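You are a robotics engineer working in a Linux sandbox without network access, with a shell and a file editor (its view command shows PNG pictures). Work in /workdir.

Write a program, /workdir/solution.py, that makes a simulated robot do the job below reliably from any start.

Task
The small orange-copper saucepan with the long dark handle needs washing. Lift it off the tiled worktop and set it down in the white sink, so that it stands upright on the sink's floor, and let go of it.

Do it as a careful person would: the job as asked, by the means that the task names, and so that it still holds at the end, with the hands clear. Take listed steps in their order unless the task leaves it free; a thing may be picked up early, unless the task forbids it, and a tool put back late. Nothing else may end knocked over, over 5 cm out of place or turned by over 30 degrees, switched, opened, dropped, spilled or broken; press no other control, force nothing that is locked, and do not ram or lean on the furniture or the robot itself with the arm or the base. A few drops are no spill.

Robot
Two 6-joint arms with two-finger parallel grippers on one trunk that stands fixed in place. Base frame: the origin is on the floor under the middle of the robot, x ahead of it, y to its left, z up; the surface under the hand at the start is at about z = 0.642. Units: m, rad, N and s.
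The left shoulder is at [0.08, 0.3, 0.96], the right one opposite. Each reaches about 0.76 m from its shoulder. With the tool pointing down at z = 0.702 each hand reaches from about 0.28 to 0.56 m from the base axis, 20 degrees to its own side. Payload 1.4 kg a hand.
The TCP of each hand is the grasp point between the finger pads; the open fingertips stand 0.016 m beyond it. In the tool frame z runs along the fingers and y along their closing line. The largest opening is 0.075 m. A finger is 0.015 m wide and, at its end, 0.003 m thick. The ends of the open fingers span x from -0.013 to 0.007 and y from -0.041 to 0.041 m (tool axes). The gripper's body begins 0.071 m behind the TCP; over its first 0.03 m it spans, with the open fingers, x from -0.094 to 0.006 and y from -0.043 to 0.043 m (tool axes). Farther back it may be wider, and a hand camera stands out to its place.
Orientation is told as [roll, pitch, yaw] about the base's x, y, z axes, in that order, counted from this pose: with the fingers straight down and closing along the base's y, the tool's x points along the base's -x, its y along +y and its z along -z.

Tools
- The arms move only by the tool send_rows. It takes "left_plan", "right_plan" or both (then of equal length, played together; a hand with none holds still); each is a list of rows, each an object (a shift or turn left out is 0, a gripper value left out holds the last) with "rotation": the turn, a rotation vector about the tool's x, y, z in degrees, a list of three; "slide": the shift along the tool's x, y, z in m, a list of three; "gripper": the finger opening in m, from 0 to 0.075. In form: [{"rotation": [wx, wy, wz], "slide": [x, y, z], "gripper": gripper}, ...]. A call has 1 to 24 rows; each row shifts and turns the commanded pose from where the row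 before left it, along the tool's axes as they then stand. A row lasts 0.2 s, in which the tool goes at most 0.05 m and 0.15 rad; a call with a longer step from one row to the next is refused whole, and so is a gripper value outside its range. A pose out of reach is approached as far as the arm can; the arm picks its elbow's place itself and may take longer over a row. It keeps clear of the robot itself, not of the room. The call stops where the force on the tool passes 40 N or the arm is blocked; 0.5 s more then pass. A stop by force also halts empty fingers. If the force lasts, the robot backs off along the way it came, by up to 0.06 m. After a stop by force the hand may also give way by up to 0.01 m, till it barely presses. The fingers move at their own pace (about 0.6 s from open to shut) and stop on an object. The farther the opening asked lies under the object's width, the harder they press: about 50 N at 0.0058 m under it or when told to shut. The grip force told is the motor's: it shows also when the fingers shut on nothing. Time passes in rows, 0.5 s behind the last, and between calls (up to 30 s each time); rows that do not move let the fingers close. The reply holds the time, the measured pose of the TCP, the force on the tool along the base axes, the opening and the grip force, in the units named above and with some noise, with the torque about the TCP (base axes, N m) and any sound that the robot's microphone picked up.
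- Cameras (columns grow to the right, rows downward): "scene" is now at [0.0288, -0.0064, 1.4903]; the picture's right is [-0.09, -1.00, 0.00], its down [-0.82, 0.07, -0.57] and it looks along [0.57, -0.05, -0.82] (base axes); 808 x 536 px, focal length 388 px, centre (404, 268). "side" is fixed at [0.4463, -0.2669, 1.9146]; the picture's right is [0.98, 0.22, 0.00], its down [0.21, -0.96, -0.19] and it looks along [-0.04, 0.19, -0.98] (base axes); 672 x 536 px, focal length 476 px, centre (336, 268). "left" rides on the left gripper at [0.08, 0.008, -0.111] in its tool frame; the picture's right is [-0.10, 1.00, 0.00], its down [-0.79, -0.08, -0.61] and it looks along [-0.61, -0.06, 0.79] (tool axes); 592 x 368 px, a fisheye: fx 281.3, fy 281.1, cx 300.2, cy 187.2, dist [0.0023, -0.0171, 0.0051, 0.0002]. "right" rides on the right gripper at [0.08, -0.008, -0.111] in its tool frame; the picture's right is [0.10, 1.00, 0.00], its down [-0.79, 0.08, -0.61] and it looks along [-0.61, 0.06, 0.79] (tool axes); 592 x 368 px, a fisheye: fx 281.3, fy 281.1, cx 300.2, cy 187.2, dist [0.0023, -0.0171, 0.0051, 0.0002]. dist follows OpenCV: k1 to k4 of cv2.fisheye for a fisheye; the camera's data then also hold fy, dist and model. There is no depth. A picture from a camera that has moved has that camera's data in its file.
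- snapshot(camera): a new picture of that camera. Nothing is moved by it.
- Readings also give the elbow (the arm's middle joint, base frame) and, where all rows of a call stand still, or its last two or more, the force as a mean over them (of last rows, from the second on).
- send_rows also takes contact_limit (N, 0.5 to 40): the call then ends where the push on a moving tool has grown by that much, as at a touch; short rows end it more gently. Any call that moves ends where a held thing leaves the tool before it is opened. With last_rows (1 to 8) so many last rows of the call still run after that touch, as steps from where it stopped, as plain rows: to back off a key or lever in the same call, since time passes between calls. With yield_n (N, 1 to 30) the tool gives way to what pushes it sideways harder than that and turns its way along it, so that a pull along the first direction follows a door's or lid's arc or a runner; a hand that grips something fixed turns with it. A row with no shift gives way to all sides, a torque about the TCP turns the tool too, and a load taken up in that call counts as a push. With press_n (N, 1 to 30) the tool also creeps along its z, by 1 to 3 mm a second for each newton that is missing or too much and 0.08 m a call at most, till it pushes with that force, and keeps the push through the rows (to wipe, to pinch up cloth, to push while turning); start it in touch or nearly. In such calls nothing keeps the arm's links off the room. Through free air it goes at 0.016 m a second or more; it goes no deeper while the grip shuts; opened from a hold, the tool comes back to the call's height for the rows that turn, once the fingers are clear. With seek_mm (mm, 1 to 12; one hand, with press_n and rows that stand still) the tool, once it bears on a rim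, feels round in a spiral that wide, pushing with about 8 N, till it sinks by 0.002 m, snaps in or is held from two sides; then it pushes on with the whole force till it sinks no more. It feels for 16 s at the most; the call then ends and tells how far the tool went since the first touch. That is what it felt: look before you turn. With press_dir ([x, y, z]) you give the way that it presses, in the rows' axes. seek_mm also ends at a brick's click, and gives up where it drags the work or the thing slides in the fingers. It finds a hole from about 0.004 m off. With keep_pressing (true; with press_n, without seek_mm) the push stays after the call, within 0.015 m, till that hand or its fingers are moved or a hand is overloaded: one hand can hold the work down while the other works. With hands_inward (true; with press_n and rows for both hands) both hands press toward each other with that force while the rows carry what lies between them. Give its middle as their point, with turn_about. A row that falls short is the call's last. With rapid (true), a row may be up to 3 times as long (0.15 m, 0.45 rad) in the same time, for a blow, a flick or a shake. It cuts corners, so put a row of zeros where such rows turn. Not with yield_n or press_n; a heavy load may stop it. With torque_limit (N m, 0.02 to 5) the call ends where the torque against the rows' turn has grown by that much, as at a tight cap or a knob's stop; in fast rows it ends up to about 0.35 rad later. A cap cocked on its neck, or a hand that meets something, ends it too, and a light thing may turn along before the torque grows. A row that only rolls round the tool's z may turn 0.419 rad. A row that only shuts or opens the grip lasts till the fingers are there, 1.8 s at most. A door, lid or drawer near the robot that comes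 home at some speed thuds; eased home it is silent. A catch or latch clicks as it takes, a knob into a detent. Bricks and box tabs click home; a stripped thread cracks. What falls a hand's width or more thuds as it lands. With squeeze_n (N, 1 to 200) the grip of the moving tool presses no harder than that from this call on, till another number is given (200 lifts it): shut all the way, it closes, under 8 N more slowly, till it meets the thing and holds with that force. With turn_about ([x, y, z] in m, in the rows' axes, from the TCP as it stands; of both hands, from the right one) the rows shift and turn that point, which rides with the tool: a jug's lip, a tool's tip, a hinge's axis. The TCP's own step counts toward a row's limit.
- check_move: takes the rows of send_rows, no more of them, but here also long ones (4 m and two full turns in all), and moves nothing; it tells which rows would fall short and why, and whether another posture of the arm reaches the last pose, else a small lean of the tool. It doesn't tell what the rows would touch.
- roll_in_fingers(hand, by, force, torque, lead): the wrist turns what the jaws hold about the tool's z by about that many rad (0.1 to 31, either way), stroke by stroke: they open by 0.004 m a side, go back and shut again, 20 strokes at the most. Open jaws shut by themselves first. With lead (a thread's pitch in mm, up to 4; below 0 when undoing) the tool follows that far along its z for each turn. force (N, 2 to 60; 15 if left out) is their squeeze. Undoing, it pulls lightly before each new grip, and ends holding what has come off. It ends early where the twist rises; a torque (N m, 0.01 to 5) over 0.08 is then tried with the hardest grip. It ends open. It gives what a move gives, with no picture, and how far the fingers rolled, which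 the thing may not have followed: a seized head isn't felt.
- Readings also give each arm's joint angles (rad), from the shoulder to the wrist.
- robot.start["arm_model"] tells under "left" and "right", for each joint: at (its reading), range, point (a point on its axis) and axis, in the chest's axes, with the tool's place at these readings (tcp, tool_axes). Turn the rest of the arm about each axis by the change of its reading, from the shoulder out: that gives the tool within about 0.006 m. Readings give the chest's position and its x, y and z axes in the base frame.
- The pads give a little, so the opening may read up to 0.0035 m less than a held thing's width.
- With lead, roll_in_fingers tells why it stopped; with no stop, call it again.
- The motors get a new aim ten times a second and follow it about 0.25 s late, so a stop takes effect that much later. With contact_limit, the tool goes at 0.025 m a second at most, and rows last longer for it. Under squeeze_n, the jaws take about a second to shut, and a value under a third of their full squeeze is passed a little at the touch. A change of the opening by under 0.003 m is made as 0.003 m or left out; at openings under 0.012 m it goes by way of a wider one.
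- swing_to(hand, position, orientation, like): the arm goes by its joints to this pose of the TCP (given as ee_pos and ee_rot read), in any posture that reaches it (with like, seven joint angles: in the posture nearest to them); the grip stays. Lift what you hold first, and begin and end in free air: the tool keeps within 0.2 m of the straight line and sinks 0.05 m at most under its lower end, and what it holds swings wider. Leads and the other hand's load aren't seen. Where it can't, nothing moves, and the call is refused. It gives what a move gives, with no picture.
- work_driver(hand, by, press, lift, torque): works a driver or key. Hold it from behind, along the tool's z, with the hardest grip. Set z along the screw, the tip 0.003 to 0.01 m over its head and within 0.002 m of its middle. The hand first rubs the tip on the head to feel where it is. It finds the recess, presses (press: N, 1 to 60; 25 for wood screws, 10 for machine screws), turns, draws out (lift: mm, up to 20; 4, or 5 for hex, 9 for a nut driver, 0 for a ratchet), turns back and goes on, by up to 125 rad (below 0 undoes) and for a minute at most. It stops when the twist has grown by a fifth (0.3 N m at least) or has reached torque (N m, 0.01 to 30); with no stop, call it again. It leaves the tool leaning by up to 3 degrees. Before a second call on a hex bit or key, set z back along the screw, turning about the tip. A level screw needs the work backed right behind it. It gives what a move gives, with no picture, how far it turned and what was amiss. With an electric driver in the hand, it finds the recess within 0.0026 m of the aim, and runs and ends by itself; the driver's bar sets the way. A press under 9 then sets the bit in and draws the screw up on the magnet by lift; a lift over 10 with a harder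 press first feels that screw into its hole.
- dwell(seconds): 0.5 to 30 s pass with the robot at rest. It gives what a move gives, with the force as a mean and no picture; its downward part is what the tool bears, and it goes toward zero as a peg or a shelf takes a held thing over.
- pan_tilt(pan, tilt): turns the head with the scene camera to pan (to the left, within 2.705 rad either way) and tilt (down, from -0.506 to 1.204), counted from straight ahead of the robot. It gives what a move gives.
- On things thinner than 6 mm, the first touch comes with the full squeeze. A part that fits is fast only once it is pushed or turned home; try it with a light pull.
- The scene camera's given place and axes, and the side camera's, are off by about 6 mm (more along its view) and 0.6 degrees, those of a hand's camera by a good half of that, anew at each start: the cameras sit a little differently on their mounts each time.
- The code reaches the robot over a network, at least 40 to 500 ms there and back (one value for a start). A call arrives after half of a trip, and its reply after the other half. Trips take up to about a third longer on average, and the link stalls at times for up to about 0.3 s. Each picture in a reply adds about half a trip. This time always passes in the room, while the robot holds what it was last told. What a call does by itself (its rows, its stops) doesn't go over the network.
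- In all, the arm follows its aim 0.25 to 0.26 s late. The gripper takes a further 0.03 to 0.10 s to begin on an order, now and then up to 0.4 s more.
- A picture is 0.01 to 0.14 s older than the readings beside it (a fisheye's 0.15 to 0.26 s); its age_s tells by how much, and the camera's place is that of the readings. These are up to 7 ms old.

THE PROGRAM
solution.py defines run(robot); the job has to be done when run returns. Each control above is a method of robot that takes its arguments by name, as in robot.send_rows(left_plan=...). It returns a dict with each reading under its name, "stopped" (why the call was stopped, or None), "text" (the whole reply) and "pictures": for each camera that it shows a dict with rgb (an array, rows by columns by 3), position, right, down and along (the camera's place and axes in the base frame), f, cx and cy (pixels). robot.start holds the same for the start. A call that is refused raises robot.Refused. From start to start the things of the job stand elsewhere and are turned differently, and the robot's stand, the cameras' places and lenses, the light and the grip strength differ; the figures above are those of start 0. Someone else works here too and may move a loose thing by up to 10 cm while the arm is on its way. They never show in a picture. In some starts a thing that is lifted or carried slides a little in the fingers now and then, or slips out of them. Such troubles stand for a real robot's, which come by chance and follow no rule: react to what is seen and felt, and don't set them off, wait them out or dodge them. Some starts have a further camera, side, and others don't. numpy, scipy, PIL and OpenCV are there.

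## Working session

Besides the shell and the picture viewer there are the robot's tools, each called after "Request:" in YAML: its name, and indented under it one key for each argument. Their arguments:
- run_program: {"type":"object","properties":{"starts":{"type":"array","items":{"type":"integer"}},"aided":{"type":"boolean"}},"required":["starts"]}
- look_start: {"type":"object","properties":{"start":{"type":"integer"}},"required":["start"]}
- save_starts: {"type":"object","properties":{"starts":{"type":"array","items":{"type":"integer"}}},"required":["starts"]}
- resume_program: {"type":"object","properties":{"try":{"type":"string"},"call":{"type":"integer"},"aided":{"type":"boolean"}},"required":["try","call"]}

Start 0 reads:
time_s: 0.0
left_ee_pos: [0.3071, 0.2995, 0.8857]
left_ee_rot: [-0.003, -0.005, -0.005]
left_contact_force: [-0.6, 0.1, 0.4]
left_moment: [0.01, 0.03, -0.03]
left_finger_gap: 0.075
left_gripper_force: 0.1
left_joint angles: [0.002, 0.136, 0.0, 2.061, 0.937, 1.567, -0.005]
left_elbow: [0.116, 0.3001, 1.222]
right_ee_pos: [0.3977, -0.2977, 0.8843]
right_ee_rot: [0.004, -0.002, 0.009]
right_contact_force: [-0.1, 0.2, 0.0]
right_moment: [0.04, 0.02, -0.02]
right_finger_gap: 0.075
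right_gripper_force: 0.2
right_joint angles: [0.005, 0.468, 0.0, 1.628, 1.044, 1.567, -0.003]
right_elbow: [0.1991, -0.2991, 1.1961]
chest position: [-0.0001, -0.0, 0.9601]
chest axes: [[1.0, 0.0, 0.0], [0.0, 1.0, 0.0], [0.0, 0.0, 1.0]]
head pan, tilt: [-0.086, 0.967]
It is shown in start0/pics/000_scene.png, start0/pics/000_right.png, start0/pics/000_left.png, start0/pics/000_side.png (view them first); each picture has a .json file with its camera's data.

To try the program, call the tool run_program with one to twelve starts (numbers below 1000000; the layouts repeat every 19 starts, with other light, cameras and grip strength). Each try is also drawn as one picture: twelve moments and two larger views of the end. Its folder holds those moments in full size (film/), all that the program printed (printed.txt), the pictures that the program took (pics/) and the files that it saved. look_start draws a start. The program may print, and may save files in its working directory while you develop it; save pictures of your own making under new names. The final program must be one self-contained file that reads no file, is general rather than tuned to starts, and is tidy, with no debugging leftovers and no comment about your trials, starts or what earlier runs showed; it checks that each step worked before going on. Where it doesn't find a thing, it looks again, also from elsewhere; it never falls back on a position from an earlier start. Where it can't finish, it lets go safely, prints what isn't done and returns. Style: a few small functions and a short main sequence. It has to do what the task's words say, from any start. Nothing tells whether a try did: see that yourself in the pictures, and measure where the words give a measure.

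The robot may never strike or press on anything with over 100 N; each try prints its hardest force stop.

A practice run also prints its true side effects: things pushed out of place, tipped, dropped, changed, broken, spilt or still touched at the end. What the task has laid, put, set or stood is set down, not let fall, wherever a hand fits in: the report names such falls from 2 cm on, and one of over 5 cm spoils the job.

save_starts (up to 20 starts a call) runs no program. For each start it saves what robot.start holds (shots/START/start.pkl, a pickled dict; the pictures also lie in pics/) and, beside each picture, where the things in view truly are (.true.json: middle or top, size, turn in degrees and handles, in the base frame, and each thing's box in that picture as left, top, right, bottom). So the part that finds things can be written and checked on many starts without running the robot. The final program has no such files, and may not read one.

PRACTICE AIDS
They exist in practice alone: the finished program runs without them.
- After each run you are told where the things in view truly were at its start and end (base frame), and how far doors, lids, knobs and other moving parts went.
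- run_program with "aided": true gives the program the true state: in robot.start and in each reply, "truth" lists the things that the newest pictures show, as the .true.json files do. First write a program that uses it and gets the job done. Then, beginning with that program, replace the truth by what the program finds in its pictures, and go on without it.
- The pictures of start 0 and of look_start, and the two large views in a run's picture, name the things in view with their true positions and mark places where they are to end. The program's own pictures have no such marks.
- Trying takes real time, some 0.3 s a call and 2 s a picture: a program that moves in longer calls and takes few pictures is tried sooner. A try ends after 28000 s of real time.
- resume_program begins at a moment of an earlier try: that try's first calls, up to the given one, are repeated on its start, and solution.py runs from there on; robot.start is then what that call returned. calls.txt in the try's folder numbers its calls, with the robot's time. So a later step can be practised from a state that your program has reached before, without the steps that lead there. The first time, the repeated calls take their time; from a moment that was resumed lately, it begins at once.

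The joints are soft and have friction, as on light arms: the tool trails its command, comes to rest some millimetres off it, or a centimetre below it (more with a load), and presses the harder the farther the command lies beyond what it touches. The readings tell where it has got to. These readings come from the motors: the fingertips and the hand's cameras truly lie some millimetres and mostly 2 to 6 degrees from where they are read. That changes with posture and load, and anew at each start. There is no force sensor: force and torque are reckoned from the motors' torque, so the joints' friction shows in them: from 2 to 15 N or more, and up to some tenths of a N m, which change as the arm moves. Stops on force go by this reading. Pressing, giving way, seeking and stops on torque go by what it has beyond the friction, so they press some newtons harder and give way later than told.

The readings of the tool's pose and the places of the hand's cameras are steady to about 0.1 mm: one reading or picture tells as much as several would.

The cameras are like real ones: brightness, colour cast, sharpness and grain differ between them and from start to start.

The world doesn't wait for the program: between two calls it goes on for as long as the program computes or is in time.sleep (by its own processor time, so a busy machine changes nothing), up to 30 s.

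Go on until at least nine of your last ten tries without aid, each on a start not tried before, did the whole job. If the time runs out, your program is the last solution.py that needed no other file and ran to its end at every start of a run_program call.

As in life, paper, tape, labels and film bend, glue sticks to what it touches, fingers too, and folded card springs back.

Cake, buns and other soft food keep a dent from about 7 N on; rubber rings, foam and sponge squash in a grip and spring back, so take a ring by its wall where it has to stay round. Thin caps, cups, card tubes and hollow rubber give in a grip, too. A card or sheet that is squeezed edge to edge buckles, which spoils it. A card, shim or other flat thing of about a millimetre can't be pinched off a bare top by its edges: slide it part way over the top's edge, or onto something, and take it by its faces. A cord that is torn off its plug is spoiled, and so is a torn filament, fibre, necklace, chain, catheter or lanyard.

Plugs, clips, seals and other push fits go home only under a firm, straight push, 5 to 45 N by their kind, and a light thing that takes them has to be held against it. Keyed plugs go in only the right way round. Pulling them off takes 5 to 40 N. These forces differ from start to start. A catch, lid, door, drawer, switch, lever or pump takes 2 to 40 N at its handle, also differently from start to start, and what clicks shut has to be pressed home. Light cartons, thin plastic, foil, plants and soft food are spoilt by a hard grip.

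```bash
cd /workdir; ls -laR . | head -50; cat start0/pics/*.json; nproc; python3 -c "import cv2, scipy, numpy; print(cv2.__version__, scipy.__version__, numpy.__version__)"; pip list 2>/dev/null
```

```text
.:
total 16
drwxr-xr-x  4 agent agent 4096 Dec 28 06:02 .
drwxr-xr-x 22 root  root  4096 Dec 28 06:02 ..
drwxr-xr-x  2 agent agent 4096 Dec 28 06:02 pics
drwxr-xr-x  3 agent agent 4096 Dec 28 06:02 start0

./pics:
total 8
drwxr-xr-x 2 agent agent 4096 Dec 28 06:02 .
drwxr-xr-x 4 agent agent 4096 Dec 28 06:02 ..

./start0:
total 12
drwxr-xr-x 3 agent agent 4096 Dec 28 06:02 .
drwxr-xr-x 4 agent agent 4096 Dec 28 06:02 ..
drwxr-xr-x 2 agent agent 4096 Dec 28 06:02 pics

./start0/pics:
total 1800
drwxr-xr-x 2 agent agent   4096 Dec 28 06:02 .
drwxr-xr-x 3 agent agent   4096 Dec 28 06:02 ..
-rw-r--r-- 1 agent agent    275 Jan  1  1970 000_left.json
-rw-r--r-- 1 agent agent 315166 Jan  1  1970 000_left.png
-rw-r--r-- 1 agent agent    274 Jan  1  1970 000_right.json
-rw-r--r-- 1 agent agent 315540 Jan  1  1970 000_right.png
-rw-r--r-- 1 agent agent    198 Jan  1  1970 000_scene.json
-rw-r--r-- 1 agent agent 617358 Jan  1  1970 000_scene.png
-rw-r--r-- 1 agent agent    198 Jan  1  1970 000_side.json
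-rw-r--r-- 1 agent agent 562465 Jan  1  1970 000_side.png
{"position": [0.2268, 0.3077, 0.9962], "right": [0.1041, 0.9946, -0.0021], "down": [0.7827, -0.0807, 0.6171], "along": [0.6136, -0.0659, -0.787], "f": 281.3, "cx": 300.2, "cy": 187.2, "fy": 281.1, "dist": [0.0023, -0.0171, 0.0051, 0.0002], "model": "fisheye", "age_s": 0.198}{"position": [0.3175, -0.3078, 0.9946], "right": [-0.106, 0.9943, 0.0045], "down": [0.7849, 0.0808, 0.6143], "along": [0.6104, 0.0687, -0.7891], "f": 281.3, "cx": 300.2, "cy": 187.2, "fy": 281.1, "dist": [0.0023, -0.0171, 0.0051, 0.0002], "model": "fisheye", "age_s": 0.225}{"position": [0.0288, -0.0064, 1.4903], "right": [-0.0851, -0.9964, 0.0], "down": [-0.8197, 0.07, -0.5685], "along": [0.5664, -0.0484, -0.8227], "f": 387.6, "cx": 404.0, "cy": 268.0, "age_s": 0.104}{"position": [0.4463, -0.2669, 1.9146], "right": [0.9763, 0.2166, 0.0], "down": [0.2125, -0.9578, -0.1937], "along": [-0.0419, 0.1891, -0.9811], "f": 476.5, "cx": 336.0, "cy": 268.0, "age_s": 0.075}2
4.12.0 1.16.1 2.3.5
```

View /workdir/start0/pics/000_scene.png

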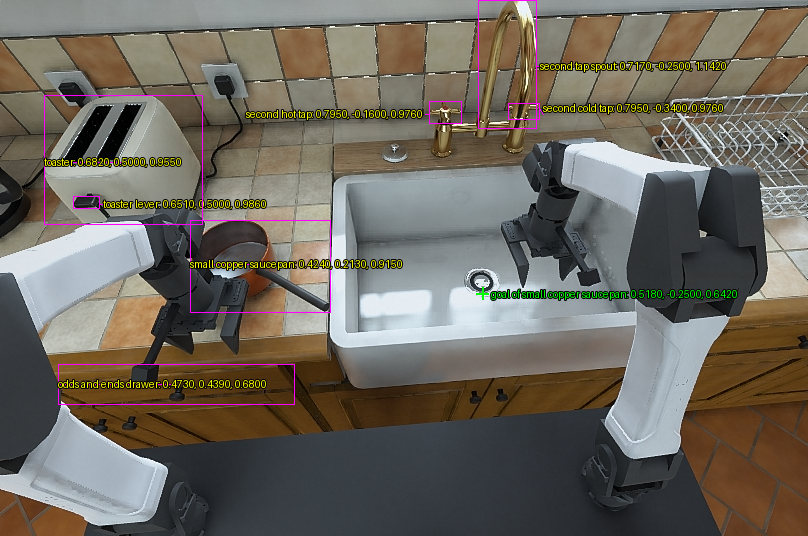

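View /workdir/start0/pics/000_right.png

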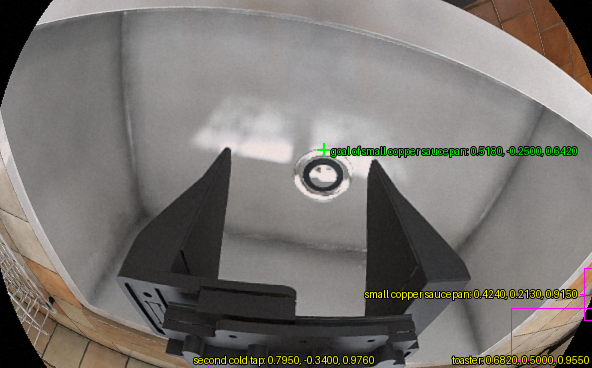

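View /workdir/start0/pics/000_left.png

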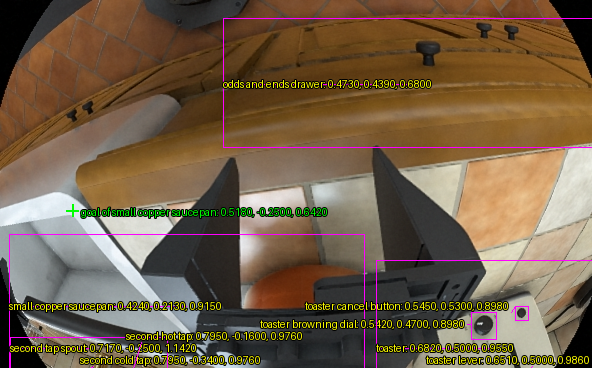

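View /workdir/start0/pics/000_side.png

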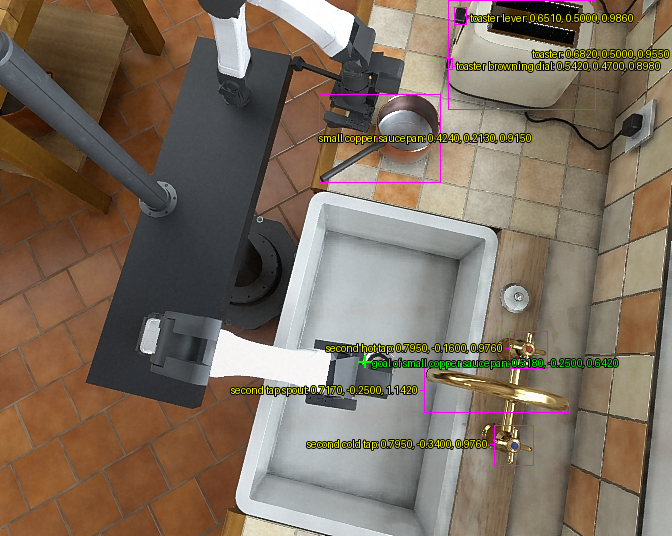

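Request:
save_starts:
  starts: [0,1,2,3,4,5,6,7,8,9,10,11,12,13,14,15,16,17,18]

```text
shots/0: start.pkl, pics/000_scene.true.json, pics/000_right.true.json, pics/000_left.true.json, pics/000_side.true.json
shots/1: start.pkl, pics/000_scene.true.json, pics/000_right.true.json, pics/000_left.true.json, pics/000_side.true.json
shots/2: start.pkl, pics/000_scene.true.json, pics/000_right.true.json, pics/000_left.true.json, pics/000_side.true.json
shots/3: start.pkl, pics/000_scene.true.json, pics/000_right.true.json, pics/000_left.true.json, pics/000_side.true.json
shots/4: start.pkl, pics/000_scene.true.json, pics/000_right.true.json, pics/000_left.true.json, pics/000_side.true.json
shots/5: start.pkl, pics/000_scene.true.json, pics/000_right.true.json, pics/000_left.true.json, pics/000_side.true.json
shots/6: start.pkl, pics/000_scene.true.json, pics/000_right.true.json, pics/000_left.true.json, pics/000_side.true.json
shots/7: start.pkl, pics/000_scene.true.json, pics/000_right.true.json, pics/000_left.true.json, pics/000_side.true.json
shots/8: start.pkl, pics/000_scene.true.json, pics/000_right.true.json, pics/000_left.true.json, pics/000_side.true.json
shots/9: start.pkl, pics/000_scene.true.json, pics/000_right.true.json, pics/000_left.true.json, pics/000_side.true.json
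shots/10: start.pkl, pics/000_scene.true.json, pics/000_right.true.json, pics/000_left.true.json, pics/000_side.true.json
shots/11: start.pkl, pics/000_scene.true.json, pics/000_right.true.json, pics/000_left.true.json, pics/000_side.true.json
shots/12: start.pkl, pics/000_scene.true.json, pics/000_right.true.json, pics/000_left.true.json, pics/000_side.true.json
shots/13: start.pkl, pics/000_scene.true.json, pics/000_right.true.json, pics/000_left.true.json, pics/000_side.true.json
shots/14: start.pkl, pics/000_scene.true.json, pics/000_right.true.json, pics/000_left.true.json, pics/000_side.true.json
shots/15: start.pkl, pics/000_scene.true.json, pics/000_right.true.json, pics/000_left.true.json, pics/000_side.true.json
shots/16: start.pkl, pics/000_scene.true.json, pics/000_right.true.json, pics/000_left.true.json, pics/000_side.true.json
shots/17: start.pkl, pics/000_scene.true.json, pics/000_right.true.json, pics/000_left.true.json, pics/000_side.true.json
shots/18: start.pkl, pics/000_scene.true.json, pics/000_right.true.json, pics/000_left.true.json, pics/000_side.true.json
```

```bash
cd /workdir; ls shots/0 shots/0/pics; cat shots/0/pics/000_scene.true.json; echo; python3 -c "
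import pickle, numpy as np
s=pickle.load(open('shots/0/start.pkl','rb'))
for k,v in s.items():
    if k=='pictures':
        for c,p in v.items():
            print(c,{a:(b.shape if a=='rgb' else b) for a,b in p.items()})
    else: print(k,':',v)
"
```

```text
shots/0:
pics
start.pkl

shots/0/pics:
000_left.json
000_left.png
000_left.true.json
000_right.json
000_right.png
000_right.true.json
000_scene.json
000_scene.png
000_scene.true.json
000_side.json
000_side.png
000_side.true.json
{"time_s": 0.0, "things": [{"name": "small copper saucepan", "centre": [0.424, 0.213, 0.915], "size": [0.311, 0.14, 0.111], "yaw": -130.0, "tilt": 0, "foot_top_z": [0.86, 0.971], "handles": [[0.363, 0.141, 0.952]], "box": [190, 220, 330, 312]}, {"name": "kitchen sink inside", "top": [0.518, -0.25, 0.642], "size": [0.648, 0.376], "yaw": -90.0}, {"name": "toaster browning dial", "centre": [0.542, 0.47, 0.898], "handles": [[0.541, 0.47, 0.898]], "moves": "turns", "axis": [1.0, 0.0, 0.0], "pivot": [0.548, 0.47, 0.898], "now": 100.0, "shut_open": [0.0, 250.0]}, {"name": "odds and ends drawer", "centre": [0.473, 0.439, 0.68], "handles": [[0.289, 0.439, 0.701]], "moves": "slides", "axis": [-1.0, 0.0, 0.0], "now": 0.0, "shut_open": [0.0, 0.328], "box": [58, 364, 294, 404]}, {"name": "toaster cancel button", "centre": [0.545, 0.53, 0.898], "handles": [[0.544, 0.53, 0.898]], "moves": "slides", "axis": [1.0, 0.0, 0.0], "now": -0.0, "shut_open": [0.0, 0.002]}, {"name": "second cold tap", "centre": [0.795, -0.34, 0.976], "handles": [[0.795, -0.34, 0.98]], "moves": "turns", "axis": [0.0, 0.0, 1.0], "pivot": [0.795, -0.34, 0.956], "now": 0.0, "shut_open": [0.0, 85.0], "box": [508, 103, 539, 119]}, {"name": "toaster lever", "centre": [0.651, 0.5, 0.986], "handles": [[0.532, 0.5, 1.023]], "moves": "slides",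 "axis": [0.0, 0.0, -1.0], "now": -0.0, "shut_open": [0.0, 0.076], "box": [73, 196, 99, 208]}, {"name": "second tap spout", "centre": [0.717, -0.25, 1.142], "handles": [[0.605, -0.25, 1.106]], "moves": "turns", "axis": [0.0, 0.0, 1.0], "pivot": [0.795, -0.25, 0.962], "now": 0.0, "shut_open": [0.0, 60.0], "box": [478, 0, 536, 128]}, {"name": "toaster", "centre": [0.682, 0.5, 0.955], "size": [0.17, 0.27, 0.19], "yaw": -90.0, "tilt": 0, "foot_top_z": [0.86, 1.05], "box": [44, 95, 202, 224]}, {"name": "second hot tap", "centre": [0.795, -0.16, 0.976], "handles": [[0.795, -0.16, 0.98]], "moves": "turns", "axis": [0.0, 0.0, 1.0], "pivot": [0.795, -0.16, 0.956], "now": 0.0, "shut_open": [0.0, 85.0], "box": [429, 101, 461, 123]}]}
stopped : None
text : time_s: 0.0
left_ee_pos: [0.3071, 0.2995, 0.8857]
left_ee_rot: [-0.003, -0.005, -0.005]
left_contact_force: [-0.6, 0.1, 0.4]
left_moment: [0.01, 0.03, -0.03]
left_finger_gap: 0.075
left_gripper_force: 0.1
left_joint angles: [0.002, 0.136, 0.0, 2.061, 0.937, 1.567, -0.005]
left_elbow: [0.116, 0.3001, 1.222]
right_ee_pos: [0.3977, -0.2977, 0.8843]
right_ee_rot: [0.004, -0.002, 0.009]
right_contact_force: [-0.1, 0.2, 0.0]
right_moment: [0.04, 0.02, -0.02]
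right_finger_gap: 0.075
right_gripper_force: 0.2
right_joint angles: [0.005, 0.468, 0.0, 1.628, 1.044, 1.567, -0.003]
right_elbow: [0.1991, -0.2991, 1.1961]
chest position: [-0.0001, -0.0, 0.9601]
chest axes: [[1.0, 0.0, 0.0], [0.0, 1.0, 0.0], [0.0, 0.0, 1.0]]
head pan, tilt: [-0.086, 0.967]
time_s : 0.0
left_ee_pos : [0.3071, 0.2995, 0.8857]
left_ee_rot : [-0.003, -0.005, -0.005]
left_contact_force : [-0.6, 0.1, 0.4]
left_moment : [0.01, 0.03, -0.03]
left_finger_gap : 0.075
left_gripper_force : 0.1
left_joint angles : [0.002, 0.136, 0.0, 2.061, 0.937, 1.567, -0.005]
left_elbow : [0.116, 0.3001, 1.222]
right_ee_pos : [0.3977, -0.2977, 0.8843]
right_ee_rot : [0.004, -0.002, 0.009]
right_contact_force : [-0.1, 0.2, 0.0]
right_moment : [0.04, 0.02, -0.02]
right_finger_gap : 0.075
right_gripper_force : 0.2
right_joint angles : [0.005, 0.468, 0.0, 1.628, 1.044, 1.567, -0.003]
right_elbow : [0.1991, -0.2991, 1.1961]
chest position : [-0.0001, -0.0, 0.9601]
chest axes : [[1.0, 0.0, 0.0], [0.0, 1.0, 0.0], [0.0, 0.0, 1.0]]
head pan, tilt : [-0.086, 0.967]
scene {'position': array([ 0.0288, -0.0064,  1.4903]), 'right': array([-0.0851, -0.9964,  0.    ]), 'down': array([-0.8197,  0.07  , -0.5685]), 'along': array([ 0.5664, -0.0484, -0.8227]), 'f': 387.6, 'cx': 404.0, 'cy': 268.0, 'age_s': 0.104, 'rgb': (536, 808, 3)}
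right {'position': array([ 0.3175, -0.3078,  0.9946]), 'right': array([-0.106 ,  0.9943,  0.0045]), 'down': array([0.7849, 0.0808, 0.6143]), 'along': array([ 0.6104,  0.0687, -0.7891]), 'f': 281.3, 'cx': 300.2, 'cy': 187.2, 'fy': 281.1, 'dist': array([ 0.0023, -0.0171,  0.0051,  0.0002]), 'model': 'fisheye', 'age_s': 0.225, 'rgb': (368, 592, 3)}
left {'position': array([0.2268, 0.3077, 0.9962]), 'right': array([ 0.1041,  0.9946, -0.0021]), 'down': array([ 0.7827, -0.0807,  0.6171]), 'along': array([ 0.6136, -0.0659, -0.787 ]), 'f': 281.3, 'cx': 300.2, 'cy': 187.2, 'fy': 281.1, 'dist': array([ 0.0023, -0.0171,  0.0051,  0.0002]), 'model': 'fisheye', 'age_s': 0.198, 'rgb': (368, 592, 3)}
side {'position': array([ 0.4463, -0.2669,  1.9146]), 'right': array([0.9763, 0.2166, 0.    ]), 'down': array([ 0.2125, -0.9578, -0.1937]), 'along': array([-0.0419,  0.1891, -0.9811]), 'f': 476.5, 'cx': 336.0, 'cy': 268.0, 'age_s': 0.075, 'rgb': (536, 672, 3)}
arm_model : {'left': {'at': [0.00105, 0.13701, 0.0, 2.06158, 0.93724, 1.56748, -0.00471], 'range': [[-2.58309, 3.01942], [-1.53589, 2.05949], [0.0, 0.0], [0.03491, 3.05433], [-1.53589, 1.53589], [0.03491, 3.10669], [-2.05949, 2.05949]], 'point': [[0.06, 0.3, -0.0409], [0.08, 0.3, 0.0], [0.08, 0.3, 0.0], [0.116, 0.2999, 0.2615], [0.3496, 0.2997, 0.1662], [0.3895, 0.2996, 0.0924], [0.3502, 0.2996, 0.0569]], 'axis': [[0.0, 0.0, -1.0], [0.0011, 1.0, 0.0], [0.0, 0.0, 0.0], [0.0011, 1.0, 0.0], [0.0011, 1.0, 0.0], [1.0, -0.0011, 0.0059], [-0.0059, 0.0034, 1.0]], 'slides': [False, False, False, False, False, False, False], 'tcp': [0.307, 0.2994, -0.0743], 'tool_axes': [[-1.0, 0.0058, -0.0059], [0.0058, 1.0, -0.0034], [0.0059, -0.0034, -1.0]]}, 'right': {'at': [0.00524, 0.46827, 0.0, 1.62769, 1.04336, 1.56661, -0.00436], 'range': [[-2.58309,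 3.01942], [-1.53589, 2.05949], [0.0, 0.0], [0.03491, 3.05433], [-1.53589, 1.53589], [0.03491, 3.10669], [-2.05949, 2.05949]], 'point': [[0.06, -0.3, -0.0409], [0.08, -0.2999, 0.0], [0.08, -0.2999, 0.0], [0.1991, -0.2992, 0.2356], [0.4412, -0.298, 0.1647], [0.4809, -0.2978, 0.0907], [0.4414, -0.2979, 0.0554]], 'axis': [[0.0, 0.0, 1.0], [-0.0052, 1.0, 0.0], [0.0, 0.0, 0.0], [-0.0052, 1.0, 0.0], [-0.0052, 1.0, 0.0], [-1.0, -0.0052, -0.0022], [0.0022, 0.0043, -1.0]], 'slides': [False, False, False, False, False, False, False], 'tcp': [0.3977, -0.2977, -0.0757], 'tool_axes': [[-1.0, -0.0096, -0.0022], [-0.0096, 0.9999, 0.0042], [0.0022, 0.0043, -1.0]]}}
```

```bash
cd /workdir; python3 -c "
import pickle, numpy as np, json, cv2
ims=[]
for i in range(19):
    s=pickle.load(open(f'shots/{i}/start.pkl','rb'))
    im=s['pictures']['scene']['rgb'][:,:,::-1].copy()
    print(i, im.shape, list(s['pictures']), s['left_ee_pos'], s['right_ee_pos'], s['chest position'], s['head pan, tilt'], s['pictures']['scene']['f'])
    cv2.putText(im,str(i),(10,30),0,1,(0,0,255),2)
    ims.append(cv2.resize(im,(808,536)))
ims.append(np.zeros_like(ims[0]))
for k in range(5):
    g=np.vstack([np.hstack(ims[4*k:4*k+2]),np.hstack(ims[4*k+2:4*k+4])])
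    cv2.imwrite(f'pics/m{k}.png',g)
"
```

```text
0 (536, 808, 3) ['scene', 'right', 'left', 'side'] [0.3071, 0.2995, 0.8857] [0.3977, -0.2977, 0.8843] [-0.0001, -0.0, 0.9601] [-0.086, 0.967] 387.6
1 (536, 808, 3) ['scene', 'right', 'left', 'side'] [0.3788, 0.4094, 0.8862] [0.3974, -0.2999, 0.8845] [-0.0, 0.0001, 0.96] [0.202, 0.874] 399.1
2 (536, 808, 3) ['scene', 'right', 'left', 'side'] [0.3977, 0.3002, 0.8863] [0.3993, -0.301, 0.8852] [-0.0001, 0.0001, 0.9602] [0.417, 0.785] 318.0
3 (536, 808, 3) ['scene', 'right', 'left', 'side'] [0.4953, 0.2987, 0.8849] [0.3991, -0.2997, 0.8862] [-0.0001, -0.0, 0.9599] [0.38, 1.045] 383.4
4 (536, 808, 3) ['scene', 'right', 'left', 'side'] [0.3971, 0.3007, 0.8859] [0.3938, -0.2988, 0.8851] [-0.0001, -0.0, 0.9598] [0.176, 0.878] 339.1
5 (536, 808, 3) ['scene', 'right', 'left', 'side'] [0.4968, 0.3013, 0.8859] [0.3986, -0.2974, 0.8848] [-0.0001, 0.0002, 0.9601] [0.559, 0.984] 368.0
6 (536, 808, 3) ['scene', 'right', 'left', 'side'] [0.4986, 0.301, 0.8879] [0.3966, -0.2988, 0.8842] [0.0, -0.0, 0.9599] [0.246, 1.04] 334.7
7 (536, 808, 3) ['scene', 'right', 'left', 'side'] [0.3063, 0.2983, 0.8849] [0.3976, -0.303, 0.8845] [0.0, 0.0, 0.9602] [0.398, 1.182] 308.4
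8 (536, 808, 3) ['scene', 'right', 'left', 'side'] [0.2692, 0.5892, 0.8906] [0.3978, -0.3016, 0.8847] [-0.0001, -0.0001, 0.96] [0.094, 0.895] 333.7
9 (536, 808, 3) ['scene', 'right', 'left', 'side'] [0.2534, 0.5955, 0.8907] [0.3943, -0.3007, 0.8846] [0.0002, 0.0002, 0.9601] [0.155, 0.976] 339.8
10 (536, 808, 3) ['scene', 'right', 'left', 'side'] [0.3079, 0.3019, 0.8857] [0.3984, -0.3008, 0.8844] [0.0002, 0.0001, 0.9601] [-0.04, 0.857] 340.1
11 (536, 808, 3) ['scene', 'right', 'left', 'side'] [0.3995, 0.301, 0.8861] [0.3973, -0.3006, 0.885] [0.0001, 0.0, 0.9603] [0.379, 0.92] 328.8
12 (536, 808, 3) ['scene', 'right', 'left', 'side'] [0.307, 0.2995, 0.8855] [0.3992, -0.2999, 0.8847] [0.0002, 0.0001, 0.9599] [0.361, 0.827] 325.7
13 (536, 808, 3) ['scene', 'right', 'left', 'side'] [0.3068, 0.2984, 0.8851] [0.3947, -0.2998, 0.8846] [-0.0002, 0.0001, 0.96] [0.253, 1.019] 330.1
14 (536, 808, 3) ['scene', 'right', 'left', 'side'] [0.2778, 0.5783, 0.8889] [0.3973, -0.3003, 0.8849] [0.0001, -0.0001, 0.96] [0.375, 0.876] 359.9
15 (536, 808, 3) ['scene', 'right', 'left', 'side'] [0.3756, 0.4086, 0.8878] [0.3973, -0.3014, 0.8846] [-0.0, 0.0001, 0.9599] [0.445, 0.984] 419.7
16 (536, 808, 3) ['scene', 'right', 'left', 'side'] [0.271, 0.5854, 0.8873] [0.3967, -0.3006, 0.8844] [-0.0, -0.0, 0.96] [0.147, 1.014] 348.0
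17 (536, 808, 3) ['scene', 'right', 'left', 'side'] [0.3779, 0.4092, 0.8859] [0.3944, -0.2996, 0.8846] [0.0, -0.0, 0.9601] [0.361, 0.99] 308.8
18 (536, 808, 3) ['scene', 'right', 'left', 'side'] [0.3967, 0.298, 0.8855] [0.3982, -0.2999, 0.8846] [0.0, -0.0001, 0.9599] [0.461, 1.066] 380.3
```

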